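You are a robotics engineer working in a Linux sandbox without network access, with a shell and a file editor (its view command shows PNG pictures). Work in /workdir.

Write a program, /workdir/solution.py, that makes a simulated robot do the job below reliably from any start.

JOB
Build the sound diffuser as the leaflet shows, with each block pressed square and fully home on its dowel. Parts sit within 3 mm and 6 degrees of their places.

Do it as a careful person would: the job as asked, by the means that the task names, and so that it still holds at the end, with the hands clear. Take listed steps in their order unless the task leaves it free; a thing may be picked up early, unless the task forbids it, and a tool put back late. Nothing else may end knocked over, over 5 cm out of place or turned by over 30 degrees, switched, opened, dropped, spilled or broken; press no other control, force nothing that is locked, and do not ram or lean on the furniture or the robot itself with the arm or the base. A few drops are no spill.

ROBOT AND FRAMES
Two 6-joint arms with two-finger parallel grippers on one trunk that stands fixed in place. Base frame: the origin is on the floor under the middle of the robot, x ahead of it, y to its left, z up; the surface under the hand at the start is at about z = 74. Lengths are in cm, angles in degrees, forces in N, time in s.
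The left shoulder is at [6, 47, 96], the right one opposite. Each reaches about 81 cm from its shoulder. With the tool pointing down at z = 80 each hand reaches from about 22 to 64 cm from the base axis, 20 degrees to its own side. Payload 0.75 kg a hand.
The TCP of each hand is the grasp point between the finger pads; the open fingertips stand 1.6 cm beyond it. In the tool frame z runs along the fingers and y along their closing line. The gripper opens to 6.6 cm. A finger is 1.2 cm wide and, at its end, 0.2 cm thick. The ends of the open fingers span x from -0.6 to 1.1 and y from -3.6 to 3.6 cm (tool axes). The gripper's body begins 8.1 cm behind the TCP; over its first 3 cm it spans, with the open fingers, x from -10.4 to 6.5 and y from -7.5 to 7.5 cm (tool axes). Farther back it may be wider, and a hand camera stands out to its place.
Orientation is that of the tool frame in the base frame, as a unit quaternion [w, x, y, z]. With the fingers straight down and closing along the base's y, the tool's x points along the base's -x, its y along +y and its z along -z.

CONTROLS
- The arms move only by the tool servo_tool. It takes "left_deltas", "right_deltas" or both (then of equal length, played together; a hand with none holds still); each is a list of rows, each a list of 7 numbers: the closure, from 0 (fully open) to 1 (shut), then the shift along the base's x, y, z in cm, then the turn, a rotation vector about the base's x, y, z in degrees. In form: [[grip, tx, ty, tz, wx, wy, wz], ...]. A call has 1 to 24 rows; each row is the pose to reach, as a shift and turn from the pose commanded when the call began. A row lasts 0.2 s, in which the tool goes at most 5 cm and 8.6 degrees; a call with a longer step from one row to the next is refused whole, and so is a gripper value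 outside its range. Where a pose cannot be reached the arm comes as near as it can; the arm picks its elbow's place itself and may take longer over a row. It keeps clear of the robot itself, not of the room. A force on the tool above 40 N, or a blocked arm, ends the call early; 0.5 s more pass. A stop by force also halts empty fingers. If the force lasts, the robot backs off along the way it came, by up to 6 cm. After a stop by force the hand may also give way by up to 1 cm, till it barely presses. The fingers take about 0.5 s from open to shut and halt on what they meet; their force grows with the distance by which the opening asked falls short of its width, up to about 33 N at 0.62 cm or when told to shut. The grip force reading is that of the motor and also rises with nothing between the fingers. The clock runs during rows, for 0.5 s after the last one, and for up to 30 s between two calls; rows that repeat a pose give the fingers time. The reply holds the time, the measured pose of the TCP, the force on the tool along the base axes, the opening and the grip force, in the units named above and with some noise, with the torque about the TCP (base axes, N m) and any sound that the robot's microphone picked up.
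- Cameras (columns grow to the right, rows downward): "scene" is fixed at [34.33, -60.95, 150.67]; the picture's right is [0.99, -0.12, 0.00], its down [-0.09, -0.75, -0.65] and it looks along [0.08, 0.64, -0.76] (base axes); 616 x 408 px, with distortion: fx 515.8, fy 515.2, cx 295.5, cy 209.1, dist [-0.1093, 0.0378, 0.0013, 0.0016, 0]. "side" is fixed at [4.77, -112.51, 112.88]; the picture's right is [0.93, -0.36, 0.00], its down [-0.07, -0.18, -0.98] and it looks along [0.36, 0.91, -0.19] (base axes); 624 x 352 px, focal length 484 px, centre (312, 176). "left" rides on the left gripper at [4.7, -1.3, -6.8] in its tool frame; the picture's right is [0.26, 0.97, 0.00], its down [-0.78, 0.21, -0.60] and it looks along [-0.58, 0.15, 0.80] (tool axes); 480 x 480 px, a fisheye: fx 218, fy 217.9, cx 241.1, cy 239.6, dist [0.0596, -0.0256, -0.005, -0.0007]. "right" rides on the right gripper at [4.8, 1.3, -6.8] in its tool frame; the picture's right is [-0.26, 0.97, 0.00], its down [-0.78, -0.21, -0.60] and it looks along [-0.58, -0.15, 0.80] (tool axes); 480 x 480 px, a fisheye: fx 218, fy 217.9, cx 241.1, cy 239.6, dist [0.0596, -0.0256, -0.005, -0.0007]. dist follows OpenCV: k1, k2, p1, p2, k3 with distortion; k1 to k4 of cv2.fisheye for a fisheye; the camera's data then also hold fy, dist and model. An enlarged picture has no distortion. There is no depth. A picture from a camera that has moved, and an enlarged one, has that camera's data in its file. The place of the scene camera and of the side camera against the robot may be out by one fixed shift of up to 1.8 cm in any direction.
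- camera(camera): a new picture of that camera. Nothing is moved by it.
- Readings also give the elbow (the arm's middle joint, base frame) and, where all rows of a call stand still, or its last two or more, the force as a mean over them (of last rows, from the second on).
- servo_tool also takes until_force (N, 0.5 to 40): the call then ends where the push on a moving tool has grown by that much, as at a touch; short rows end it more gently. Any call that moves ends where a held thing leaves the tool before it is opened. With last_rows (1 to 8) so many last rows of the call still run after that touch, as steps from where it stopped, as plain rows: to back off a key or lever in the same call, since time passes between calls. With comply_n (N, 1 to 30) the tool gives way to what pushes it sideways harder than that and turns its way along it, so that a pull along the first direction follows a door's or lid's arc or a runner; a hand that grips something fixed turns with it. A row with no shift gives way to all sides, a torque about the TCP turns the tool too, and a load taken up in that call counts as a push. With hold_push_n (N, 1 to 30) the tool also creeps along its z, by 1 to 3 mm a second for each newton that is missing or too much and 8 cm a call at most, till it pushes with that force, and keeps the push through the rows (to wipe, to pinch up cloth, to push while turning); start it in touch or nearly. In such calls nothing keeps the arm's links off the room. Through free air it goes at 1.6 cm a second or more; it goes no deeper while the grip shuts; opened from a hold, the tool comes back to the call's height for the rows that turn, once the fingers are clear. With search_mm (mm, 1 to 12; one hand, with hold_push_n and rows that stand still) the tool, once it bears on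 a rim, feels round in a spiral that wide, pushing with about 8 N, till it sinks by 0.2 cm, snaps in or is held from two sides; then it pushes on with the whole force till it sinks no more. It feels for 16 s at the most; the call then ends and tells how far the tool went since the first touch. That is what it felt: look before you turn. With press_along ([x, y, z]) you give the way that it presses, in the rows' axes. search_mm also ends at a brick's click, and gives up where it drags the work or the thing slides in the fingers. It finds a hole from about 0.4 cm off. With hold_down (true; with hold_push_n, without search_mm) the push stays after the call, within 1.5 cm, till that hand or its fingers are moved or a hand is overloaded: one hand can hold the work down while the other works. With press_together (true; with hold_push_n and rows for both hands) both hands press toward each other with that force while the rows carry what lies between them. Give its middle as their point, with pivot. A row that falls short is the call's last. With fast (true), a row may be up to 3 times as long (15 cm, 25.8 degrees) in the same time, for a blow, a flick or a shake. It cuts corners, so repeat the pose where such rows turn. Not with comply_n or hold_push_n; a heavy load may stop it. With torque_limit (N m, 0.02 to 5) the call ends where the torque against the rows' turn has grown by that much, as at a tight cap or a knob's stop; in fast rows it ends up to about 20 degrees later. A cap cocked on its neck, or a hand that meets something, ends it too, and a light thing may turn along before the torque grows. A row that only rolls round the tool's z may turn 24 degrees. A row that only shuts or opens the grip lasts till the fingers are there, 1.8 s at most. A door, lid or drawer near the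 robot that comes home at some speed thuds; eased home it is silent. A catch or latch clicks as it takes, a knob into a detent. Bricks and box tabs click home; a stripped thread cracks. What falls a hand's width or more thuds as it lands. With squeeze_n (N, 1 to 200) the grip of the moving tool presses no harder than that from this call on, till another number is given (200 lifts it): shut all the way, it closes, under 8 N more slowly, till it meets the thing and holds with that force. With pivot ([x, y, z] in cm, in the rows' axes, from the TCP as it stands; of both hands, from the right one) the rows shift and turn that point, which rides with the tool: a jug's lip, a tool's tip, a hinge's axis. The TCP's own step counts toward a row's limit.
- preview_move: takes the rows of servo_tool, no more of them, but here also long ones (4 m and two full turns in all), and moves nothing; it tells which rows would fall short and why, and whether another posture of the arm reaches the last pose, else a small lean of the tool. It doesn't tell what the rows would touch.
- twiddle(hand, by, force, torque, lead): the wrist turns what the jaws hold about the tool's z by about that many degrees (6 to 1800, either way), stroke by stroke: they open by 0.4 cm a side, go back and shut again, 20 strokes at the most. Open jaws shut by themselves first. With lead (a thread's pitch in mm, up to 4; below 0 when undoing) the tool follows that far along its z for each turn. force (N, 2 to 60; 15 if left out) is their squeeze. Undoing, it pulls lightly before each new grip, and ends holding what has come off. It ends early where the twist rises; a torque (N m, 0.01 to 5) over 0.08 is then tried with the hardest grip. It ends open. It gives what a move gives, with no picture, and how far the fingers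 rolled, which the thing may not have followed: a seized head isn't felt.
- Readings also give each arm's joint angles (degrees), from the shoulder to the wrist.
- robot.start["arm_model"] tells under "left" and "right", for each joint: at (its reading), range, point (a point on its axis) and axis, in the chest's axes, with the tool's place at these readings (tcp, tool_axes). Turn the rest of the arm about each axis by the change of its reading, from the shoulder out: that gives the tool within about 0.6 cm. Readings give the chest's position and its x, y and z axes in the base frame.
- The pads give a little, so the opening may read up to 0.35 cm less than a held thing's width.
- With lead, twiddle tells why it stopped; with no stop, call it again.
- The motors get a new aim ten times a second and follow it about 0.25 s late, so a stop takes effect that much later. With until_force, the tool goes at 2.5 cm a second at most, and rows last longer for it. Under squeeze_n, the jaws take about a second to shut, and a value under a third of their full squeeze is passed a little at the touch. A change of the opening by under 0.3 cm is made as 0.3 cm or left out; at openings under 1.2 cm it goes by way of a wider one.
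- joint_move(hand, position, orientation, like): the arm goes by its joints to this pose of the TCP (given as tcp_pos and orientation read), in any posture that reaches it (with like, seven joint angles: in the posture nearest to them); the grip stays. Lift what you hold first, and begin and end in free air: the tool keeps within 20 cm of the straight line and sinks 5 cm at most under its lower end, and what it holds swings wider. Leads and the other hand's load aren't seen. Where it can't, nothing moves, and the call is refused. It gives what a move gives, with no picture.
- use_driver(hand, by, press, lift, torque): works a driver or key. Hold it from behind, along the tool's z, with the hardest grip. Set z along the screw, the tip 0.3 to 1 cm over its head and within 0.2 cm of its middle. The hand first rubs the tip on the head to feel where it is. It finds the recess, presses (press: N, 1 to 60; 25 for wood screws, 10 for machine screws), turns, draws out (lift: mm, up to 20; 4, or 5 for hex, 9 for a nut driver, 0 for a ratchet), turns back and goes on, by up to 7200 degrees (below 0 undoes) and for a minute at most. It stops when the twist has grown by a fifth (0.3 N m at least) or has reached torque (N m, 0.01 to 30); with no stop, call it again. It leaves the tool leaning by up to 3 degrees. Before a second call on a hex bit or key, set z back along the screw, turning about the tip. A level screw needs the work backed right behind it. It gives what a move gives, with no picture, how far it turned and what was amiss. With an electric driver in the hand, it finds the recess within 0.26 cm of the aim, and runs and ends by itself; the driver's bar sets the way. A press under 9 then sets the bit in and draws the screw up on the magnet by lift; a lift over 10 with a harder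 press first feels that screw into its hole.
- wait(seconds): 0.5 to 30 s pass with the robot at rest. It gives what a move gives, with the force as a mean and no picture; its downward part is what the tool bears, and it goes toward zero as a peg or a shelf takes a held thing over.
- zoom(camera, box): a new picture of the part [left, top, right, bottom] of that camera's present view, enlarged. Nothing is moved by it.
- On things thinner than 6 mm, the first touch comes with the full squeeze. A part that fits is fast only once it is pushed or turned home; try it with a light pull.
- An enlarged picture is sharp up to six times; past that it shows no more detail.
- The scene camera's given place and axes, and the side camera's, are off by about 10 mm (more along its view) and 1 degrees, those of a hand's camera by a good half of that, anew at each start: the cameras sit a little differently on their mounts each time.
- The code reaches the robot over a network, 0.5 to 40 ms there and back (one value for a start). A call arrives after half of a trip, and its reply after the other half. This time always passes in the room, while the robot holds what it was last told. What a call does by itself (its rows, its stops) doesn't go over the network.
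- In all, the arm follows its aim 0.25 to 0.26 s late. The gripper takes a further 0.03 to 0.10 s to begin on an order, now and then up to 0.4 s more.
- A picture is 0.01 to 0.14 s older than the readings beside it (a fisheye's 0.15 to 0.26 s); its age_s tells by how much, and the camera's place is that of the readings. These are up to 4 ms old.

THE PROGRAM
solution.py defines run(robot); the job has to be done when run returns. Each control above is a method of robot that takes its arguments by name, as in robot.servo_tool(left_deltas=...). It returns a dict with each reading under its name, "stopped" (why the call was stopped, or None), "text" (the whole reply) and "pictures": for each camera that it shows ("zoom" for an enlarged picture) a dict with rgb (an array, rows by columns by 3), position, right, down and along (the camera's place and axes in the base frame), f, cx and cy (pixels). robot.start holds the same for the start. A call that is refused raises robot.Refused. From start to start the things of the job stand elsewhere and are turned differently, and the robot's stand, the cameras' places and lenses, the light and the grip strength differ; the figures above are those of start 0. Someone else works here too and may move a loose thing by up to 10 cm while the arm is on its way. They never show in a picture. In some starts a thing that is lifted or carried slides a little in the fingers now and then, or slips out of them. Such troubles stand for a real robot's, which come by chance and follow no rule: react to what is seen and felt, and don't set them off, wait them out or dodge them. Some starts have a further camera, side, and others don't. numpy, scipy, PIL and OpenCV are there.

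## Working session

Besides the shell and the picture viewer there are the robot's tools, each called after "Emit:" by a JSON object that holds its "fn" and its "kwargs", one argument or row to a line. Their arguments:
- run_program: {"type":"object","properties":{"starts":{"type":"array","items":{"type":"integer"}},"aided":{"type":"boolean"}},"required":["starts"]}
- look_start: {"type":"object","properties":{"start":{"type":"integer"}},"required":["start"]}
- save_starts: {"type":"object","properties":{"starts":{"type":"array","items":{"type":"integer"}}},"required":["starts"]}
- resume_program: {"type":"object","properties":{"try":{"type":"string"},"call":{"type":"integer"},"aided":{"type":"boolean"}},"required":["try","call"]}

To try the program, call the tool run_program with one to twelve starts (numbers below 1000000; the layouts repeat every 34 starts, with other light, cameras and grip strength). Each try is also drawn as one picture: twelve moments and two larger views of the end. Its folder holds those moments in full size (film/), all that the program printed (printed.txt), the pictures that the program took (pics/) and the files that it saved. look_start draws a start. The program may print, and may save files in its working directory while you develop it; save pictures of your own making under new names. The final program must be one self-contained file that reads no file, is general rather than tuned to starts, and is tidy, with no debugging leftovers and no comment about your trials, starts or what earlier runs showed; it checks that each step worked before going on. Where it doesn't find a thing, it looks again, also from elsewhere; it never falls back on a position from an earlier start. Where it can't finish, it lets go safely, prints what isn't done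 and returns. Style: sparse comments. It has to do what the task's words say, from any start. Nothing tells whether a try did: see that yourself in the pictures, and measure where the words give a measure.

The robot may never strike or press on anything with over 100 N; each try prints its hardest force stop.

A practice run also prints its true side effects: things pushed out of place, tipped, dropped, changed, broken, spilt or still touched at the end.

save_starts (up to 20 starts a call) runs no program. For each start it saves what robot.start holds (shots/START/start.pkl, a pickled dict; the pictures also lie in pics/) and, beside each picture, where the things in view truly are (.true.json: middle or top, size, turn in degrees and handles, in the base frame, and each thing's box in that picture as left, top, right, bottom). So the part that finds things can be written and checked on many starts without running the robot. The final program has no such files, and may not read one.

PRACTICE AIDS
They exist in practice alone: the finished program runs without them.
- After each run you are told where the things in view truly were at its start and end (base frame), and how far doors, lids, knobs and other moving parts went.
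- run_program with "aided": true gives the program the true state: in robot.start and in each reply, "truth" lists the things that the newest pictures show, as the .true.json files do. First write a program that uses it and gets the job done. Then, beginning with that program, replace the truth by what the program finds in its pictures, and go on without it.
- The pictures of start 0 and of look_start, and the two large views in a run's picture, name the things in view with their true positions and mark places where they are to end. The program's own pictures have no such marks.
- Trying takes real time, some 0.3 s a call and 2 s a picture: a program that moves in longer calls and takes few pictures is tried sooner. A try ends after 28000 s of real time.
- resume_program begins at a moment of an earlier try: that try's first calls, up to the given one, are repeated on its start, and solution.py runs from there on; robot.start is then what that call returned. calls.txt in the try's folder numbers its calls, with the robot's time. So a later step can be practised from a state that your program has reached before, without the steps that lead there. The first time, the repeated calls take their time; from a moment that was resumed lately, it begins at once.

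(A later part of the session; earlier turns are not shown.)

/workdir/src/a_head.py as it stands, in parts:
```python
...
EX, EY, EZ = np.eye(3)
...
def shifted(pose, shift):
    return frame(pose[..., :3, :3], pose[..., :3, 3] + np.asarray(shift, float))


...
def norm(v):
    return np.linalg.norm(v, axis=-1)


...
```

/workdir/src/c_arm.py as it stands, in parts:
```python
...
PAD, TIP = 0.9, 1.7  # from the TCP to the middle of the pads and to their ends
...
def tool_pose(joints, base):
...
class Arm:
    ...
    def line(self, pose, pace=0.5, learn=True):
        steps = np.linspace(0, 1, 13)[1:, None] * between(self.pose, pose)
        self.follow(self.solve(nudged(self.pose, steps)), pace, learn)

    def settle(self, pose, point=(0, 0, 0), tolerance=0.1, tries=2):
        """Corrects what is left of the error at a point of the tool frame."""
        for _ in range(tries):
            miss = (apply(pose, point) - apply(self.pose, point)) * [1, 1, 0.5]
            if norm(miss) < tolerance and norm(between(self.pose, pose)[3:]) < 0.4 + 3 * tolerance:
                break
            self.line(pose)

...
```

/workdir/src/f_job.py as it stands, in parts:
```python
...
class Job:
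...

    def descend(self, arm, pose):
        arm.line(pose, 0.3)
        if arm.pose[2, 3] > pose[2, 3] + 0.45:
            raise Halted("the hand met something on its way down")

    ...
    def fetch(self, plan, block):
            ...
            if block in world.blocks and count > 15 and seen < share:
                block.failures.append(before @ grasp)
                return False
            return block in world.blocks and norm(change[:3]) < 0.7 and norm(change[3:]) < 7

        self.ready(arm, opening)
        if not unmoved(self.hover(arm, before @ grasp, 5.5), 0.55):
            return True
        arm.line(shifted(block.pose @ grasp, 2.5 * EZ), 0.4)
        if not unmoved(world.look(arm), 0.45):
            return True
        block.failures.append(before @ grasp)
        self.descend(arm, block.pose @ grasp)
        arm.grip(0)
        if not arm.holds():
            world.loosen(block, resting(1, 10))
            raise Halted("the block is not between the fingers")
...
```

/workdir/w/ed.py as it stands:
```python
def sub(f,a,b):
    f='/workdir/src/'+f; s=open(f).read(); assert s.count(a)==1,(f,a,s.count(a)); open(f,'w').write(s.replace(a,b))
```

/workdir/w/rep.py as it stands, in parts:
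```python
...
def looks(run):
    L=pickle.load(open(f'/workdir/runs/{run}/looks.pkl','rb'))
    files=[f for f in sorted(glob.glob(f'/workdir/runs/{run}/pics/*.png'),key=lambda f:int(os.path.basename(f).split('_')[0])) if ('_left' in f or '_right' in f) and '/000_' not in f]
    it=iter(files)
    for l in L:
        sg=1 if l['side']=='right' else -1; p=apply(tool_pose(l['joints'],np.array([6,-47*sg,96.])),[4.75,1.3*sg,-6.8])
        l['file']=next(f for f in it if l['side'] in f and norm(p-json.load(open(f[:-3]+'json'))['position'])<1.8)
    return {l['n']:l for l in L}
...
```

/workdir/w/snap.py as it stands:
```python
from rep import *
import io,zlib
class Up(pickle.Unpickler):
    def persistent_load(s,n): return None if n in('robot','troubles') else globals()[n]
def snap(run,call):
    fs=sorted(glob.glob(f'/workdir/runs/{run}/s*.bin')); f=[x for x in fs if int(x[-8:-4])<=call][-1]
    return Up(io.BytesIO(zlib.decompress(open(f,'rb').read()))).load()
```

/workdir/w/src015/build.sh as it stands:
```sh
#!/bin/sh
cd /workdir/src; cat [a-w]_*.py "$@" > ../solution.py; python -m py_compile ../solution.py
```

View /workdir/w/a.png

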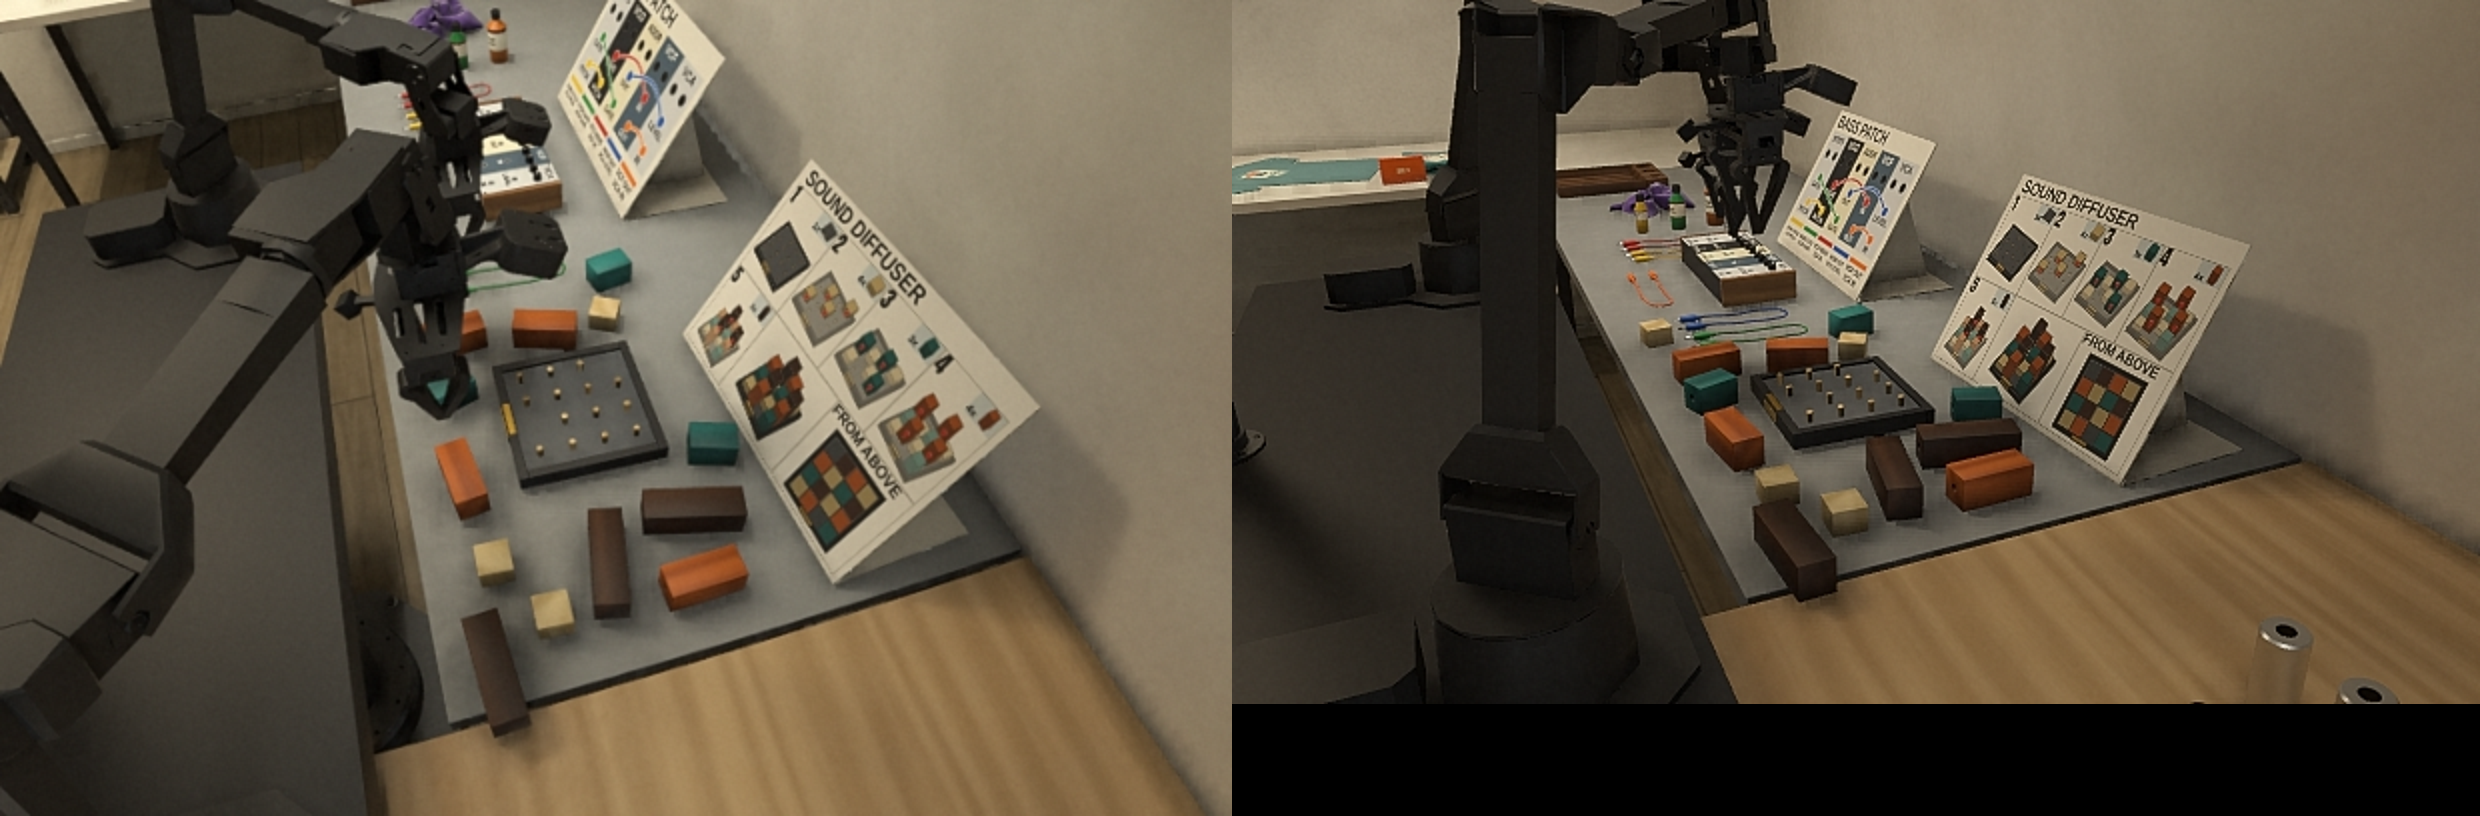

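```bash
cd /workdir/w; cat > q2.py <<'E'
from snap import *
import os
out=[]
for run in sorted(os.listdir('/workdir/runs')):
    if run[:3] not in('023','024','027'): continue
    L=looks(run); ns=sorted(L)
    for n in ns[1:-1]:
        l,m=L[n],L[n+1]
        if any(b[5] for b in l['blocks']) or not any(b[5] for b in m['blocks']): continue
        base=np.array([6,-47 if l['side']=='right' else 47,96.])
        p=tool_pose(l['joints']+l['error'][:6],base+l['error'][6:9])
        pad=p[:3,3]+PAD*p[:3,2]
        b=min(l['blocks'],key=lambda b:norm(b[1][:3,3]-pad+2.5*EZ))
        off=(b[1][:3,3]+2.5*EZ-pad)@p[:3,1]
        if l['gap']<5.3: out.append((abs(off),run,n,l['joints'].round()))
o=np.array([x[0] for x in out]); print(len(o),np.percentile(o,[50,75,90,95,99]))
for x in sorted(out,key=lambda x:-x[0])[:12]: print(x)
E
python q2.py; cd ../runs; grep -h TROUBLE 02[1-7]_*/out.txt | cut -c6-75 | sed 's/row [0-9]*//; s/ gap.*//' | sort | uniq -c | sort -rn
```

```text
625 [0.08 0.14 0.21 0.28 0.44]
(np.float64(0.5717628087666707), '023_start21', 115, array([-30.,  34., 102., -42.,  25.,  67.]))
(np.float64(0.5491325291030497), '023_start21', 144, array([-59.,  47.,  84.,  33.,  84.,  34.]))
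(np.float64(0.5308143151201196), '027_start1043', 102, array([ 65.,  31., 115., -69.,  45., 129.]))
(np.float64(0.4943088041106793), '023_start21', 46, array([ 46.,  27., 124., -83.,  39., -42.]))
(np.float64(0.4710461233323195), '023_start22', 217, array([ 43.,  28., 123., -76.,  43., 137.]))
(np.float64(0.4590932612228363), '023_start20', 207, array([  25.,   50.,   71.,   50.,   64., -108.]))
(np.float64(0.4403691047126784), '023_start20', 227, array([20., 49., 79., 25., 93., 27.]))
(np.float64(0.4324290079184954), '023_start20', 167, array([ 46.,  44.,  73.,  -5.,  78., -15.]))
(np.float64(0.43111413275206667), '024_start33', 82, array([ 40.,  20., 145., -75.,  48., -23.]))
(np.float64(0.42827740342927), '023_start19', 207, array([  7.,  21., 140.,  79.,  46.,  23.]))
(np.float64(0.42321786539808764), '023_start20', 212, array([  26.,   55.,   66.,   40.,   83., -126.]))
(np.float64(0.4135549278532344), '027_start52345', 134, array([ -61.,   25.,  129.,   82.,   39., -141.]))
     18 TROUBLE stopped in  (right hand): the held thing left the tool; 
     16 TROUBLE the block or the board has shifted
     15 TROUBLE the block has left the fingers
     13 TROUBLE stopped in  (right hand): the held thing left the tool; t
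     10 TROUBLE the hand met something on its way down
      5 TROUBLE stopped in  (left hand): the held thing left the tool; th
      5 TROUBLE stopped in  (left hand): the held thing left the tool; t
      4 TROUBLE operands could not be broadcast together with remapped shapes 
      3 TROUBLE the block is not between the fingers
      2 TROUBLE the block met something on its way down
      2 TROUBLE stopped in  (right hand): the force on the tool passed it
      2 TROUBLE stopped in  (left hand): the force on the tool passed its
      1 TROUBLE the board is not between the fingers
      1 TROUBLE a pose is out of reach
```

```bash
cd /workdir/runs; grep -l "operands could" 02[1-7]_*/out.txt; grep -h -A22 "operands could" 02[1-7]_*/out.txt | head -40 | cut -c1-200; grep -c "met something on its way" 02[1-7]_*/out.txt | grep -v ":0"; grep -n "force on the tool passed" 02[1-7]_*/out.txt | grep TROUBLE | cut -c1-170
```

```text
021_start2/out.txt
021_start35/out.txt
 967 TROUBLE operands could not be broadcast together with remapped shapes [original->remapped]: (15,400,3,3)->(15,400,newa gap 5.02 [11.2 -0.5 -0.2]
 967 Traceback (most recent call last):
  File "solution.py", line 1602, in build
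    if not self.advance():
           ~~~~~~~~~~~~^^
  File "solution.py", line 2069, in g
    r = f(*a, **k)
  File "solution.py", line 1626, in advance
    return self.search()
           ~~~~~~~~~~~^^
  File "solution.py", line 2069, in g
    r = f(*a, **k)
  File "solution.py", line 1717, in search
    self.observe(np.r_[point[:2], TABLE + 2])
    ~~~~~~~~~~~~^^^^^^^^^^^^^^^^^^^^^^^^^^^^^
  File "solution.py", line 1706, in observe
    return self.hover(arm, pose, 0)
           ~~~~~~~~~~^^^^^^^^^^^^^^
  File "solution.py", line 1674, in hover
    return self.world.look(arm)
           ~~~~~~~~~~~~~~~^^^^^
  File "solution.py", line 2069, in g
    r = f(*a, **k)
--
ValueError: operands could not be broadcast together with remapped shapes [original->remapped]: (15,400,3,3)->(15,400,newaxis,newaxis) (154,3,3)->(154,newaxis,newaxis)  and requested shape (3,3)

 970 SEARCH 2 [4, 3, 4, 2] board 2.5
 972    v177 c619 r n14 sup 0.79/95 slack 0.03/0.06
 972 FETCH  right orange(48.5,-11.1,76.0) cost 2.0 tilt 45 open 5.0 hole 8.0 q [ 56.  49.  84. -67.  46. -68.]
 980    v178 c622 r n14 sup 0.97/355 slack 0.07/0.14
 982    v179 c624 r n14 sup 0.96/330 slack 0.04/0.06
 984       line miss [0.08 0.19 0.17]
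 985       gap 3.91
 986    v180 c628 r n14 sup 0.93/213 slack 0.04/0.05 load 0.97 [0. 0. 0.]
 986 PLACE up [ 51.1  -12.58] 0 tilt 44
 998    v181 c631 r n14 sup 0.84/284 slack 0.04/0.14 load 0.90 [ 0.01  0.   -0.33]
 999       line miss [0.07 0.14 0.16]
1002    v182 c635 r n14 sup 0.84/523 slack 0.02/0.15 brown(57.6,-50.0,80.0)0.4
1002 SEARCH 0 [4, 3, 4, 2] board 2.5
1007    v183 c637 r n14 sup 0.79/218 slack 0.02/0.06
023_start20/out.txt:1
023_start21/out.txt:10
024_start32/out.txt:1
022_start14/out.txt:21:  96 TROUBLE stopped in row 5 (right hand): the force on the tool passed its limit at 40 N (the readings are from after the gap 3.88 [-0.8  0.7  2.
023_start21/out.txt:576:1363 TROUBLE stopped in row 7 (left hand): the force on the tool passed its limit at 40 N (the readings are from after the  gap 5.02 [-1.9  0.3  2
023_start22/out.txt:418:1082 TROUBLE stopped in row 5 (left hand): the force on the tool passed its limit at 48 N (the readings are from after the  gap 5.13 [-11.3   3.1 
027_start52345/out.txt:458:1086 TROUBLE stopped in row 5 (right hand): the force on the tool passed its limit at 50 N (the readings are from after the gap 5.02 [1.4 0.2 1
```

```bash
cd /workdir/src; sed -n 1,300p b_vision.py
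```

```text
# ---------------------------------------------------------------- things

def box_edges(half, lift=0.0):
    """Rows of start, end and the two face normals for the twelve edges of a box."""
    out = []
    for a in range(3):
        b, c = (a + 1) % 3, (a + 2) % 3
        for sb, sc in itertools.product((-1, 1), repeat=2):
            first, second = sb * np.eye(3)[b], sc * np.eye(3)[c]
            middle = first * half[b] + second * half[c] + lift * EZ
            run = np.eye(3)[a] * half[a]
            out.append([middle - run, middle + run, first, second])
    return np.array(out)


CORNERS = np.array(list(itertools.product((-1, 1), repeat=3)), float)


class Posed:
    """Something with a pose that a fit may shift and turn."""
    size = 6
    carrier, proven = None, False

    def nudge(self, step):
        self.pose = nudged(self.pose, step)


class Block(Posed):
    """Its frame lies in its middle; z runs from the hole to the top."""
    DRIFT = resting(0.02, 0.15)

    def __init__(self, kind, pose):
        self.kind, self.local = kind, pose
        self.length = LENGTH[kind]
        self.half = np.array([SIDE, SIDE, self.length]) / 2
        self.edges = box_edges(self.half)
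        self.cell, self.failures = None, []
        self.presses = self.peeks = self.stuck = 0
        self.hole_odds = self.trust = 0.0

    @property
    def pose(self):
        return self.carrier.pose @ self.local if self.carrier else self.local

    @pose.setter
    def pose(self, pose):
        self.local = inverse(self.carrier.pose) @ pose if self.carrier else pose

    def ride(self, carrier):
        pose = self.pose
        self.carrier = carrier
        self.pose = pose

    def weigh_hole(self, odds):
        """Adds evidence that the hole is where the frame has it, and turns the frame round if need be."""
        self.hole_odds = np.clip(self.hole_odds + odds, -8, 8)
        if self.hole_odds < 0:
            self.local, self.hole_odds = self.local @ frame(rx(180)), -self.hole_odds

    def setbacks(self, poses, turns=False):
        """A cost for each pose near which something has failed with this block."""
        tried = np.reshape(self.failures, (-1, 1, 4, 4))
        near = norm((tried - poses)[..., :3, 3]) < 4
        return 1.5 * (near & (not turns or norm((tried - poses)[..., :3, :3]).sum(-1) < 0.7)).sum(0)

    def boxes(self):
        return [(self.pose, self.half)]

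    def corners(self):
        return apply(self.pose, CORNERS * self.half)

    def points(self):
        return apply(self.pose, lattice(self.half, (3, 3, 5)))

    def outline(self, eye):
        return self.edges, np.full(12, CLASSES.index(self.kind))


class Board(Posed):
    """Its frame lies on the table under its middle; the yellow plate is on its -y side."""
    kind = "board"
    DRIFT = resting(0.02, 0.05)

    def __init__(self, pose):
        self.pose, self.trust, self.plate_odds = pose, 0.0, np.zeros(4)
        self.dowels = np.array([cell_centre(c) for c in CELLS])
        inner = []
        for turn in rz(np.arange(4) * 90.0):
            ends = np.array([[INNER, -INNER, RIM], [INNER, INNER, RIM], EZ, -EX])
            inner.append(ends @ turn.T)
        self.edges = np.concatenate([box_edges([OUTER, OUTER, (RIM - FEET) / 2], (RIM + FEET) / 2), inner])

    def boxes(self):
        out = [(self.pose @ frame(origin=FLOOR / 2 * EZ), np.array([OUTER, OUTER, FLOOR / 2]))]
        for turn in rz(np.arange(4) * 90.0):
            middle = turn @ [(OUTER + INNER) / 2, 0, RIM / 2]
            out.append((self.pose @ frame(turn, middle), np.array([(OUTER - INNER) / 2, OUTER, RIM / 2])))
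        return out

    def corners(self):
        return apply(self.pose, (CORNERS + EZ) * [OUTER, OUTER, RIM / 2])

    def outline(self, eye):
        """The frame's edges and, as seen from eye, the flanks and heads of the dowels."""
        toward = unit((eye - self.dowels) * [1, 1, 0])
        across = np.cross(EZ, toward)
        up = np.broadcast_to(EZ, toward.shape)
        shoulder = self.dowels + (DOWEL_TOP - 0.08) * EZ
        steep = unit(eye - shoulder)[:, 2:] > 0.97
        rows = []
        for sign in (-1, 1):
            flank = sign * across * DOWEL_RADIUS
            rows.append([self.dowels + flank + (FLOOR + 0.3) * EZ, shoulder + flank, toward, sign * across - toward])
        for angle in (-60, 0, 60, 120, 180, 240):
            out = -toward @ rz(angle).T
            run = 0.16 * np.cross(EZ, out)
            point = shoulder + DOWEL_RADIUS * out
            shown = steep | (abs(angle) < 90)
            rows.append([point - run * shown, point + run * shown, up, out - 3 * up])
        rows = np.concatenate([np.stack(r, axis=1) for r in rows])
        kinds = np.r_[np.full(len(self.edges), NEUTRAL), np.full(len(rows), CLASSES.index("cream"))]
        return np.concatenate([self.edges, rows]), kinds


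def hidden(points, eye, boxes):
    """Which of the points lie behind one of the boxes as seen from eye."""
    if not boxes:
        return np.zeros(len(points), bool)
    poses = np.array([b[0] for b in boxes])
    halves = np.array([b[1] for b in boxes])[:, None] - 0.03
    start = (points[None] - poses[:, None, :3, 3]) @ poses[:, :3, :3]
    run = (eye - points)[None] @ poses[:, :3, :3]
    run = np.where(np.abs(run) < 1e-9, 1e-9, run)
    a, b = (-halves - start) / run, (halves - start) / run
    enter, leave = np.minimum(a, b).max(-1), np.maximum(a, b).min(-1)
    return ((enter < leave) & (leave > 0) & (enter < 1)).any(0)


# ---------------------------------------------------------------- pictures

CLASSES = ("cream", "teal", "orange", "brown", "neutral", "wood")
NEUTRAL = 4
# Log red and log blue against green, relative to the grey table, and log lightness relative to the picture.
# Rows of class, means, spreads and correlations; second rows stand for sheen, warm light and dark grey.
SHADES = (("cream", (0.135, -0.29, -0.35), (0.035, 0.06, 0.6), (-0.65, -0.35, 0.2)),
          ("teal", (-0.55, -0.03, -0.75), (0.2, 0.065, 0.6), (-0.2, -0.15, 0.35)),
          ("orange", (0.58, -0.56, -0.85), (0.09, 0.17, 0.5), (-0.8, -0.2, 0.1)),
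          ("orange", (0.47, -0.34, -0.9), (0.08, 0.09, 0.5), (-0.8, -0.4, 0.3)),
          ("brown", (0.26, -0.17, -1.25), (0.075, 0.075, 0.45), (-0.75, -0.35, 0.35)),
          ("brown", (0.36, -0.33, -1.75), (0.07, 0.09, 0.35), (-0.6, -0.15, 0.1)),
          ("neutral", (0.0, 0.01, -0.1), (0.04, 0.045, 0.5), (-0.2, 0, 0)),
          ("neutral", (0.015, 0.01, -1.2), (0.04, 0.045, 0.6), (-0.2, 0, 0)),
          ("wood", (0.195, -0.275, -0.1), (0.03, 0.045, 0.35), (-0.55, -0.35, 0.2)))


class View(Posed):
    """A picture with its lens and its pose (camera to world)."""

    def __init__(self, picture):
        self.rgb = np.asarray(picture["rgb"], np.float32)
        self.focal = np.array([picture["f"], picture.get("fy", picture["f"])], float)
        self.centre = np.array([picture["cx"], picture["cy"]], float)
        self.model, self.dist = picture.get("model"), picture.get("dist")
        u, _, vt = np.linalg.svd(np.column_stack([picture[k] for k in ("right", "down", "along")]))
        self.pose = frame(u @ vt, picture["position"])
        self.clear = np.zeros(self.rgb.shape[:2], np.uint8)
        self.clear[2:-2, 2:-2] = 1
        if self.model == "fisheye":
            rows, columns = np.indices(self.clear.shape)
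            self.clear[np.hypot(columns - self.centre[0], rows - self.centre[1]) > 1.1 * self.focal[0]] = 0
        self.hue = self.shares = None

    def lens(self, points):
        """Pixels of points given in the camera's frame."""
        xy, z = points[..., :2], points[..., 2]
        if self.model == "fisheye":
            r = np.maximum(norm(xy), 1e-9)
            angle = np.arctan2(r, z)
            bent = angle * np.polyval(np.r_[self.dist[::-1], 1], np.minimum(angle, 1.3) ** 2)
            flat = xy * (bent / r)[..., None]
        else:
            flat = xy / np.maximum(z, 1e-3)[..., None]
            if self.model == "radial":
                k1, k2, p1, p2, k3 = self.dist
                x, y = flat[..., 0], flat[..., 1]
                r2 = np.minimum(x * x + y * y, 1.0)
                skew = np.stack([2 * p1 * x * y + p2 * (r2 + 2 * x * x), p1 * (r2 + 2 * y * y) + 2 * p2 * x * y], -1)
                flat = flat * np.polyval([k3, k2, k1, 1], r2)[..., None] + skew * (r2 < 1)[..., None]
        return flat * self.focal + self.centre

    def project(self, points):
        return self.lens((np.asarray(points) - self.pose[:3, 3]) @ self.pose[:3, :3])

    def rays(self, pixels):
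        flat = (np.asarray(pixels, float) - self.centre) / self.focal
        guess = flat.copy()
        for _ in range(6):
            if self.model == "fisheye":
                r = np.maximum(norm(guess), 1e-9)[..., None]
                local = np.concatenate([guess * np.sin(r) / r, np.cos(r)], -1)
            else:
                local = np.concatenate([guess, np.ones_like(guess[..., :1])], -1)
            guess += flat - (self.lens(local) - self.centre) / self.focal
        return unit(local) @ self.pose[:3, :3].T

    def on_plane(self, pixels, height):
        rays = self.rays(pixels)
        return self.pose[:3, 3] + rays * ((height - self.pose[2, 3]) / np.minimum(rays[..., 2], -1e-3))[..., None]

    def pick(self, image, pixels):
        """Interpolated values at the pixels; zero outside the picture."""
        flat = np.clip(pixels, -9, 9999).reshape(-1, 2).astype(np.float32)
        count = len(flat)
        grid = np.resize(flat, (count // 1000 + 1, 1000, 2)) if count else np.zeros((1, 1, 2), np.float32)
        values = cv2.remap(image, grid, None, cv2.INTER_LINEAR)
        return values.reshape((-1,) + image.shape[2:])[:count].reshape(pixels.shape[:-1] + image.shape[2:])

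    def is_clear(self, pixels):
        return self.pick(self.clear, pixels) > 0

    def hull(self, corners):
        """The outline in pixels of a convex thing."""
        steps = np.linspace(0, 1, 9)[:, None, None]
        pairs = np.array(list(itertools.combinations(corners, 2)))
        pixels = self.project(pairs[:, 0] + steps * (pairs[:, 1] - pairs[:, 0])).reshape(-1, 2)
        return cv2.convexHull(np.clip(pixels, -3000, 3000).round().astype(np.int32))

    def cover(self, mask, corners, value, margin=0):
        outline = self.hull(corners)
        cv2.fillConvexPoly(mask, outline, value)
        if margin:
            cv2.polylines(mask, [outline], True, value, 2 * margin)

    def chroma(self):
        if self.hue is None:
            smooth = np.log(cv2.GaussianBlur(self.rgb, (0, 0), 0.8) + 4)
            self.hue = smooth[..., ::2] - smooth[..., 1:2]
        return self.hue

    def lightness(self):
        light = np.log(cv2.GaussianBlur(self.rgb[..., 1], (0, 0), 0.8) + 4)
        return light - np.percentile(light[self.clear > 0], 75)

    def classify(self, grey):
        """Each pixel's shares of the colour classes, given the hue of the grey table."""
        colour = np.dstack([self.chroma() - grey, self.lightness()]).astype(np.float32)
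        grain = (self.rgb[..., 1:2] + 8) ** -2
        odds = np.zeros((len(CLASSES),) + colour.shape[:2], np.float32)
        for name, mean, spreads, (a, b, c) in SHADES:
            variances, axes = np.linalg.eigh(np.outer(spreads, spreads) * [[1, a, b], [a, 1, c], [b, c, 1]])
            off, variances = (colour - np.float32(mean)) @ np.float32(axes), np.float32(variances) + grain
            odds[CLASSES.index(name)] += (1 + (off * off / variances).sum(-1) / 6) ** -4.5 / np.sqrt(variances.prod(-1))
        self.shares = odds / (odds.sum(0) + 0.05)

    def share(self, kinds, pixels):
        out = np.zeros(pixels.shape[:-1], np.float32)
        for k in np.unique(kinds):
            out[kinds == k] = self.pick(self.shares[k], pixels[kinds == k])
        return out


class Trace:
    """Points along the visible edges of some things, and the picture's edges found across them."""

    def __init__(self, view, things, boxes, reach):
        eye = view.pose[:3, 3]
        parts = [t.outline(apply(inverse(t.pose), eye)) for t in things]
        owner = np.concatenate([np.full(len(p[0]), i) for i, p in enumerate(parts)])
        local, kinds = np.concatenate([p[0] for p in parts]), np.concatenate([p[1] for p in parts])
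        poses = np.array([t.pose for t in things])[owner]
        world = np.einsum("eij,ekj->eki", poses[:, :3, :3], local)
        world[:, :2] += poses[:, None, :3, 3]
        facing = np.einsum("ekj,ej->ek", world[:, 2:], eye - world[:, 0]) > 0
        sight = unit(world[:, :2] - eye)
        length = norm(sight[:, 0] - sight[:, 1]) * view.focal[0]
        spacing = 4.0 * max(1.0, view.focal[0] / 400) ** 0.5
        counts = np.where(facing.any(1) & (length > 1.0), np.clip(length / spacing, 1, 40), 0).astype(int)
        edge = np.repeat(np.arange(len(counts)), counts)
        share = (np.arange(len(edge)) - (np.cumsum(counts) - counts)[edge] + 0.5) / counts[edge]
        points = world[edge, 0] + share[:, None] * (world[edge, 1] - world[edge, 0])
        keep = view.is_clear(view.project(points))
        keep[keep] = ~hidden(points[keep], eye, boxes)
        edge, share, points = edge[keep], share[keep], points[keep]
        pixels = view.project(points)
        tangent = unit(view.project(points + 0.01 * unit(world[edge, 1] - world[edge, 0])) - pixels)
        normal = tangent[:, ::-1] * [1, -1]
        outward = unit(world[edge, 2]) + unit(world[edge, 3])
        flip = ((view.project(points + 0.01 * outward) - pixels) * normal).sum(1) < 0
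        normal[flip] *= -1
        self.view, self.owner, self.kinds, self.edge = view, owner[edge], kinds[edge], edge
        self.local = local[edge, 0] + share[:, None] * (local[edge, 1] - local[edge, 0])
        self.pixels, self.normal, self.crease = pixels, normal, facing.all(1)[edge]
        self.search(tangent, reach)

    def search(self, tangent, reach):
        view, count = self.view, len(self.pixels)
        steps = np.arange(-reach - 3, reach + 3.1, 0.5)
        line = self.pixels[:, None] + steps[:, None] * self.normal[:, None]
        sideways = np.where(self.kinds == 0, 0.7, 1.3)[:, None, None] * tangent[:, None]
```

```bash
cd /workdir/src; sed -n 301,600p b_vision.py
```

```text
        rgb = sum(view.pick(view.rgb, line + k * sideways) for k in (-1, 0, 1)) / 3
        slope = norm(rgb[:, 4:] - rgb[:, :-4])[:, 3:-3]
        logs = np.log(rgb + 10)
        change = (logs[:, 10:] - logs[:, :-10])
        contrast = np.hypot(change.mean(-1), 2 * change.std(-1))
        own = view.share(self.kinds, line)
        inside, outside = own[:, :-10], own[:, 10:]
        fits = np.where(self.crease[:, None], 0.4 * inside * outside, inside * (1 - 0.8 * outside))
        darker = inside * np.where(self.crease[:, None], 0.3, np.where(change.mean(-1) > 0, 1.0, 0.15))
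        fits = np.where((self.kinds == NEUTRAL)[:, None], darker, fits)
        sharp = slope / (rgb[:, 5:-5].mean(-1) + 15)
        score = np.minimum(np.minimum(contrast, 1.5 * sharp) / 0.35, 1) * (0.04 + fits)
        clear = view.is_clear(line)
        score *= clear[:, :-10] & clear[:, 10:]
        left, middle, right = slope[:, :-2], slope[:, 1:-1], slope[:, 2:]
        score = score[:, 1:-1] * ((middle >= left) & (middle > right))
        offset = steps[6:-6] + 0.25 * np.clip((right - left) / np.maximum(2 * middle - left - right, 1e-6), -1, 1)
        best = np.argsort(-score, axis=1)[:, :4]
        rows = np.arange(count)[:, None]
        self.offsets, self.scores = offset[rows, best], score[rows, best]

    def residuals(self, things, width):
        """For each point: its place, the way to the likeliest picture edge, and the weight of that."""
        poses = np.array([t.pose for t in things])[self.owner]
        points = np.einsum("eij,ej->ei", poses[:, :3, :3], self.local) + poses[:, :3, 3]
        moved = ((self.view.project(points) - self.pixels) * self.normal).sum(1)
        gaps = self.offsets - moved[:, None]
        weights = self.scores / (1 + (gaps / width) ** 2) ** 2
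        best = weights.argmax(1)[:, None]
        return points, np.take_along_axis(gaps, best, 1)[:, 0], np.take_along_axis(weights, best, 1)[:, 0]

    def support(self, things, width=1.5):
        """Per thing: the number of visible outline points and the share of them that the picture bears out."""
        _, gaps, weights = self.residuals(things, width)
        outline = ~self.crease
        count = np.bincount(self.owner[outline], minlength=len(things))
        good = np.bincount(self.owner[outline], np.minimum(weights[outline] / 0.3, 1), len(things))
        return count, good / np.maximum(count, 1)


def adjust(views, things, movers, covariance, schedule, others=(), moved=None):
    """Shifts the movers till the edges of the things meet those in the pictures.

    covariance is that of the movers' errors (cm and degrees, world axes) and schedule lists how many
    pixels each pass searches. Returns the last traces and the new covariance.
    """
    starts = np.cumsum([0] + [m.size for m in movers])
    slot = dict(zip(movers, starts))
    stiffness = np.linalg.inv(covariance)
    moved = np.zeros(starts[-1]) if moved is None else moved
    owners = [t if t in slot else t.carrier if t.carrier in slot else None for t in things]
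    columns = np.array([slot.get(o, -1) for o in owners])
    for reach in schedule:
        boxes = [b for t in (*things, *others) for b in t.boxes()]
        traces = [Trace(v, things, boxes, reach) for v in views]
        for width in np.geomspace(max(reach * 0.8, 1.3), max(reach * 0.35, 1.0), 4):
            matrix, pull = stiffness.copy(), -stiffness @ moved
            origins = np.array([(o or t).pose[:3, 3] for o, t in zip(owners, things)])
            for trace in traces:
                view = trace.view
                points, gaps, weights = trace.residuals(things, width)
                shifts = view.project(points[:, None] + 1e-3 * np.eye(3)) - view.project(points)[:, None]
                slope = np.einsum("eij,ej->ei", shifts, trace.normal) / 1e-3
                rows = np.zeros((len(points), len(moved)))
                if view in slot:
                    lever = points - view.pose[:3, 3]
                    rows[:, slot[view]:slot[view] + 6] = -np.c_[slope, np.radians(np.cross(lever, slope))]
                free = np.flatnonzero(columns[trace.owner] >= 0)
                lever = points[free] - origins[trace.owner[free]]
                rows[free[:, None], columns[trace.owner[free], None] + np.arange(6)] = \
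                    np.c_[slope[free], np.radians(np.cross(lever, slope[free]))]
                weighted = rows.T * weights / width ** 2
                matrix += weighted @ rows
                pull += weighted @ gaps
            step = np.linalg.solve(matrix, pull)
            moved = moved + step
            for m in movers:
                m.nudge(step[slot[m]:slot[m] + m.size])
    return traces, np.linalg.inv(matrix)


SCATTER = np.random.default_rng(0).normal(size=(2000, 6)) * np.linspace(0, 1.3, 2000)[:, None] ** 0.3


def best_step(view, things, others, mover, covariance):
    """Of many likely steps of the mover, the one that puts the things' colours where the picture has them."""
    trace = Trace(view, things, [b for t in (*things, *others) for b in t.boxes()], 1)
    use = np.flatnonzero(~trace.crease & (trace.kinds != NEUTRAL))
    if len(use) < 12:
        return np.zeros(6)
    use = use[::len(use) // 250 + 1]
    points, inset, kinds = trace.residuals(things, 1)[0][use], 3.0 * trace.normal[use], trace.kinds[use]
    steps = SCATTER @ np.linalg.cholesky(covariance).T
    change = nudged(mover.pose, steps) @ inverse(mover.pose)
    to_view = inverse(view.pose) @ (inverse(change) if mover is view else change)
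    pixels = view.lens(np.einsum("sij,pj->psi", to_view[:, :3, :3], points) + to_view[:, :3, 3])
    gain = view.share(kinds, pixels - inset[:, None]) - view.share(kinds, pixels + inset[:, None])
    return steps[np.argmax(gain.mean(0) - 0.001 * norm(SCATTER) ** 2)]


def fit(view, thing, others, covariance, reach=8):
    """Fits one thing to a picture; returns the share of its outline that is borne out."""
    traces, _ = adjust([view], [thing], [thing], covariance, (reach, reach / 2, 2), others)
    count, support = traces[0].support([thing])
    return support[0] * min(1.0, count[0] / 15)


# ---------------------------------------------------------------- finding things

def plate_evidence(view, pose, boxes):
    """For each quarter turn of the board's frame: 1 if the yellow plate shows where it would lie, -1 if not."""
    plate = np.array([[x, -(OUTER + INNER) / 2, RIM + 0.05] for x in np.linspace(-1.5, 1.5, 5)])
    points = apply(pose, plate @ rz(-90.0 * np.arange(4))).reshape(-1, 3)
    pixels = view.project(points)
    hue = view.pick(view.chroma(), pixels)
    yellow = (hue[:, 1] < -0.55) & (hue[:, 0] < 0.45)
    return (view.is_clear(pixels) * ~hidden(points, view.pose[:3, 3], boxes) * (2 * yellow - 1)).reshape(4, 5).mean(1)


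def find_board(view, earlier=None, riders=()):
    """The board's pose, from its dark frame, its dowels and its plate, or None."""
    step, points = 0.7, ground(0.7, TABLE + RIM - 0.5)
    pixels = view.project(points)
    clear = np.float32(view.is_clear(pixels))
    light = view.pick(view.lightness(), pixels)
    neutral = view.pick(view.shares[NEUTRAL], pixels)
    dots = cv2.dilate(view.pick(view.shares[0] * view.clear, view.project(points + EZ)), np.ones((3, 3)))
    padded = [np.pad(a, 24) for a in (clear, light, neutral, dots * (cv2.blur(neutral, (7, 7)) > 0.6))]

    def beside(offset):
        i, j = 24 + np.round(offset[:2] / step).astype(int)
        return [a[i:i + clear.shape[0], j:j + clear.shape[1]] for a in padded]

    guesses = []
    for yaw in range(0, 90, 4):
        gain, seen = np.zeros((2,) + clear.shape)
        for turn, along in itertools.product(rz(yaw + 90.0 * np.arange(4)), np.linspace(-8, 8, 7)):
            inner, outer = beside(turn @ [OUTER - 0.9, along, 0]), beside(turn @ [OUTER + 1.6, along, 0])
            contrast = np.maximum(np.clip(outer[1] - inner[1], -0.3, 0.6), 0.5 - outer[2])
            gain += inner[0] * outer[0] * inner[2] * np.clip(-2 * inner[1], 0, 1) * contrast
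            seen += inner[0] * outer[0]
        score = gain / (seen + 8) + sum(beside(rz(yaw) @ cell_centre(c))[3] for c in np.ndindex(4, 4)) / 32
        guesses.append((score.max(), frame(rz(yaw), [*points.reshape(-1, 3)[score.argmax(), :2], TABLE])))
    best, found = 0.0, None
    for guess in [g for _, g in sorted(guesses, key=lambda g: -g[0])[:3]] + [earlier] * (earlier is not None):
        for pose in guess @ SPINS:
            board = Board(pose)
            twins = [Block(b.kind, b.local) for b in riders]
            for twin in twins:
                twin.carrier = board
            things = [board] + twins
            traces, _ = adjust([view], things, [board], spread(1, 1, 1, 2, 2, 4), (12, 7, 4, 2))
            count, support = traces[0].support(things)
            alike = earlier is not None and earlier[:3, 0] @ board.pose[:3, 0] > 0.7
            seen = count @ support / (count.sum() + 20)
            score = seen + 0.3 * plate_evidence(view, board.pose, [])[0] + 0.2 * alike
            if seen > 0.6 and score > best:
                best, found = score, board.pose
    return found


def outline_gain(view, kind, poses, free):
    """For each pose of a block: how well its outline parts the block's colour from the rest."""
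    block, own = Block(kind, None), view.shares[CLASSES.index(kind)]
    start, end, first, second = block.edges.transpose(1, 0, 2)
    eyes = (inverse(poses) @ view.pose[:, 3])[:, None, :3] - start
    pose, edge = np.nonzero(((eyes * first).sum(-1) > 0) != ((eyes * second).sum(-1) > 0))
    along = start[edge, None] + np.array([0.14, 0.38, 0.62, 0.86])[:, None] * (end - start)[edge, None]
    outward = 0.35 * (first + second)[edge, None]
    to_view = (inverse(view.pose) @ poses)[pose]
    inner, outer = (view.lens(p @ to_view[:, :3, :3].transpose(0, 2, 1) + to_view[:, None, :3, 3])
                    for p in (along - outward, along + outward))
    weight = (view.pick(free, inner) > 0) * view.is_clear(outer) * norm(end - start)[edge, None]
    contrast = norm(np.log(view.pick(view.rgb, inner) + 10) - np.log(view.pick(view.rgb, outer) + 10))
    gain = view.pick(own, inner) * np.clip(np.maximum(1 - view.pick(own, outer), 0.8 * contrast), 0, 1)
    seen = np.bincount(pose, weight.sum(1), len(poses))
    whole = np.bincount(pose, 4 * norm(end - start)[edge], len(poses))
    return np.bincount(pose, (gain * weight).sum(1), len(poses)) / np.maximum(seen, 0.75 * whole + 1e-6)


def unexplained(view, kind, known):
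    free = view.clear.copy()
    for thing in known:
        if thing.kind == kind:
            view.cover(free, thing.corners(), 0)
    return free


def find_blocks(view, kind, known, area):
    """Blocks of a kind that rest on that area of the table and are none of the known things, each with its support."""
    free, own = unexplained(view, kind, known), view.shares[CLASSES.index(kind)]
    poses = []
    for height, turns in ((SIDE / 2, rz(np.arange(0, 180, 10)) @ ry(90)), (LENGTH[kind] / 2, rz(np.arange(0, 90, 10)))):
        middles = ground(0.7, TABLE + height).reshape(-1, 3)
        middles = middles[(norm(middles - view.pose[:3, 3]) < 55) & (area[on_grid(middles)] > 0)]
        middles = middles[view.pick(own * free, view.project(middles)) > 0.3]
        core = view.pick(own * free, view.project(middles[:, None] + 1.1 * np.vstack([np.eye(3), -np.eye(3)]))).mean(1)
        ring = view.pick(own, view.project(middles[:, None] + 7 * rz(np.arange(0, 360, 30))[..., 0])).mean(1)
        order = np.argsort(ring - core)[:300]
        poses.append(frame(turns, middles[order[(core - ring / 2)[order] > 0.35], None]).reshape(-1, 4, 4))
    poses, found = np.concatenate(poses), []
    if not len(poses):
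        return found
    gains = outline_gain(view, kind, poses, free) + 0.08 * (kind == "cream") * poses[:, 2, 2]
    for _ in range(10):
        if gains.max() < 0.35:
            break
        block = Block(kind, poses[gains.argmax()])
        gains[norm(poses[:, :3, 3] - block.pose[:3, 3]) < 1.5] = 0
        others = known + [b for b, _ in found]
        support = fit(view, block, others, resting(0.5, 5))
        if kind == "cream" and block.pose[2, 2] < 0.5:
            upright = Block(kind, frame(rz(heading(block.pose[:3, 2])), block.pose[:3, 3] - 0.5 * EZ))
            seen = fit(view, upright, others, resting(0.7, 5), 12)
            block, support = (upright, seen) if seen > support - 0.12 else (block, support)
        if support > 0.55 and not any(overlap(block, other) for other in others):
            found.append((block, support))
            view.cover(free, block.corners(), 0)
            gains *= view.pick(free, view.project(poses[:, :3, 3]))
    return found


def find_stray(view, kind, known, area, seats, dice):
    """Like find_blocks, for one block that is at one of the seats or has come to lie any way on other things."""
    free = unexplained(view, kind, known)
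    blobs = cv2.erode(np.uint8(view.shares[CLASSES.index(kind)] * free > 0.5), np.ones((9, 9)))
    pixels = np.argwhere(blobs)[:, ::-1]
    if len(pixels) < 20:
        return []
    middles = view.on_plane(dice.choice(pixels, 200000), TABLE + dice.uniform(2, 17, 200000))
    beside = np.any([footprint(t.corners(), 3.0) for t in known], axis=0) * area
    middles = middles[(beside[on_grid(middles)] > 0) & (norm(middles - view.pose[:3, 3]) < 40)][:30000]
    if len(middles) < 100:
        return []
    poses = frame(Rotation.from_quat(dice.normal(size=(len(middles), 4))).as_matrix(), middles)
    for keep, scale in ((400, 1.0), (200, 0.7), (100, 0.45), (60, 0.3)):
        poses = poses[np.argsort(-outline_gain(view, kind, poses, free))[:keep]]
        steps = dice.normal(size=(6000 // keep, len(poses), 6)) * scale * [0.6, 0.6, 1.2, 12, 12, 12]
        poses = np.concatenate([poses, nudged(poses, steps).reshape(-1, 4, 4)])
    found = []
    for pose in [*poses[np.argsort(-outline_gain(view, kind, poses, free))[:200:20]], *seats]:
        block = Block(kind, pose)
        support = fit(view, block, known, spread(1, 1, 1, 10, 10, 10))
        if support > 0.7 and block.corners()[:, 2].min() > TABLE - 0.7 and not any(overlap(block, t) for t in known):
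            found.append((block, support))
    return sorted(found, key=lambda f: -f[1])[:1]


def overlap(block, other):
    points = apply(block.pose, np.vstack([CORNERS * (block.half - 0.7), np.linspace(-EZ, EZ, 7) * (block.half - 1)]))
    return any((np.abs(apply(inverse(pose), points)) < half).all(1).any() for pose, half in other.boxes())


DISC = np.stack(np.meshgrid(np.linspace(-1.5, 1.5, 25), np.linspace(-1.5, 1.5, 25)), -1)


class EndFace:
    """The end of a block that faces the camera, as far as it shows."""

    def __init__(self, view, block, boxes):
        eye = apply(inverse(block.pose), view.pose[:3, 3])
        self.end = np.sign(eye[2])
        sight = eye - self.end * block.half * EZ
        facing = self.end * unit(sight)[2]
        self.points = apply(block.pose, np.dstack([DISC, np.full(DISC.shape[:2], self.end * block.half[2])]))
        self.span = facing / norm(sight)
        self.shown = facing > 0.25 and self.span > 0.008
        if self.shown:
            covered = hidden(self.points.reshape(-1, 3), view.pose[:3, 3], boxes).reshape(DISC.shape[:2])
            free = view.is_clear(view.project(self.points)) & ~covered
            self.ring = free & (norm(DISC) > 0.9) & (norm(DISC) < 1.35)
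            self.shown = free[norm(DISC) < 0.9].all() and self.ring.sum() > 130

    def evidence(self, view):
        """Log odds that the hole is in the block's -z end; unlike a shadow, it is crisp and only in the middle."""
        sharpness = self.span * view.focal[0]
        smooth = cv2.GaussianBlur(view.rgb.sum(-1), (0, 0), max(0.3, 0.05 * sharpness))
        detail = np.log(view.pick(smooth, view.project(self.points)) + 15)
        for _ in range(2):
            detail -= cv2.GaussianBlur(detail, (0, 0), 2.8, borderType=cv2.BORDER_REPLICATE)
        spot, grain = np.sqrt(np.mean(detail[norm(DISC) < 0.65] ** 2)), np.percentile(np.abs(detail[self.ring]), 68)
        weight = np.interp(grain, [0.07, 0.14], [1, 0]) * np.interp(sharpness, [2.8, 6], [0, 1])
        return -self.end * weight * np.clip(6 * np.log(spot / np.hypot(0.06, 1.45 * grain) + 1e-6), -3.2, 4)
```

```bash
cd /workdir/w; cat > q3.py <<'E'
from snap import *
import os
L=looks('027_start999998'); l=L[max(L)]
for t in l['truth'][:4]: print(t)
E
python q3.py; cd ../runs; grep -h "   fixed\|NOT FIXED" 02[1-7]_*/out.txt | python -c "
import sys,re,numpy as np
rows=[];nf=0
for l in sys.stdin:
    v=[float(x) for x in re.findall(r'-?\d+\.\d*',l.split('[')[1])]
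    if 'NOT' in l: nf+=1; print(l.strip())
    else: rows.append(v)
r=np.abs(np.array(rows)); print(len(r),nf); print(np.percentile(r,[50,90,99,100],axis=0).round(2))
"
```

```text
{'name': 'diffuser board', 'centre': [48.8, 21.3, 75.7], 'size': [19.1, 19.2, 3.5], 'yaw': 115.0, 'tilt': 0, 'foot_top_z': [74.0, 77.5]}
{'name': 'cream block', 'centre': [57.0, 18.2, 77.5], 'size': [4.0, 4.0, 3.0], 'yaw': -155.0, 'tilt': 0, 'foot_top_z': [76.0, 79.0]}
{'name': 'cream block', 'centre': [40.5, 24.3, 77.5], 'size': [4.0, 4.0, 3.0], 'yaw': -155.0, 'tilt': 0, 'foot_top_z': [76.0, 79.0]}
{'name': 'cream block', 'centre': [47.7, 18.5, 77.5], 'size': [4.0, 4.0, 3.0], 'yaw': 116.0, 'tilt': 0, 'foot_top_z': [76.0, 79.0]}
510 0
[[0.02 0.02 0.05 0.18 0.16 0.28]
 [0.04 0.04 0.09 0.52 0.48 0.75]
 [0.07 0.09 0.14 0.87 0.89 2.1 ]
 [0.13 0.12 0.21 1.09 1.08 3.1 ]]
```

```bash
cd /workdir/w; python - <<'E'
from ed import sub
sub('f_job.py', '''    def descend(self, arm, pose):
        arm.line(pose, 0.3)
''', '''    def descend(self, arm, pose):
        arm.settle(shifted(pose, (arm.pose - pose)[2, 3] * EZ), TIP * EZ, 0.2)
        arm.line(pose, 0.3)
''')
sub('f_job.py', "arm.line(shifted(block.pose @ grasp, 2.5 * EZ), 0.4)", "arm.line(shifted(block.pose @ grasp, 3.0 * EZ), 0.4)")
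E
cd ../src; ./build.sh x_log.py; cd ../w; (OMP_NUM_THREADS=1 timeout 400 python mock.py 1 2 & OMP_NUM_THREADS=1 timeout 400 python mock.py 3 4; wait) 2>&1 | tail -8; python -c "print([ (s, s%34) for s in (3081,3082,3079,3080,3092,3074)])"
```

```text
1 left 0 mv 30 park 5 X 2  sim 1140 cpu 25 r [-13.   0.]
3 left 0 mv 28 park 2 X 2  sim 1112 cpu 51 r [-12.  -6.]
2 left 0 mv 29 park 3  sim 1156 cpu 27 r [-12.   0.]
4 left 0 mv 26 park 2 X 1  sim 1054 cpu 43 l [-13.   2.]
[(3081, 21), (3082, 22), (3079, 19), (3080, 20), (3092, 32), (3074, 14)]
```

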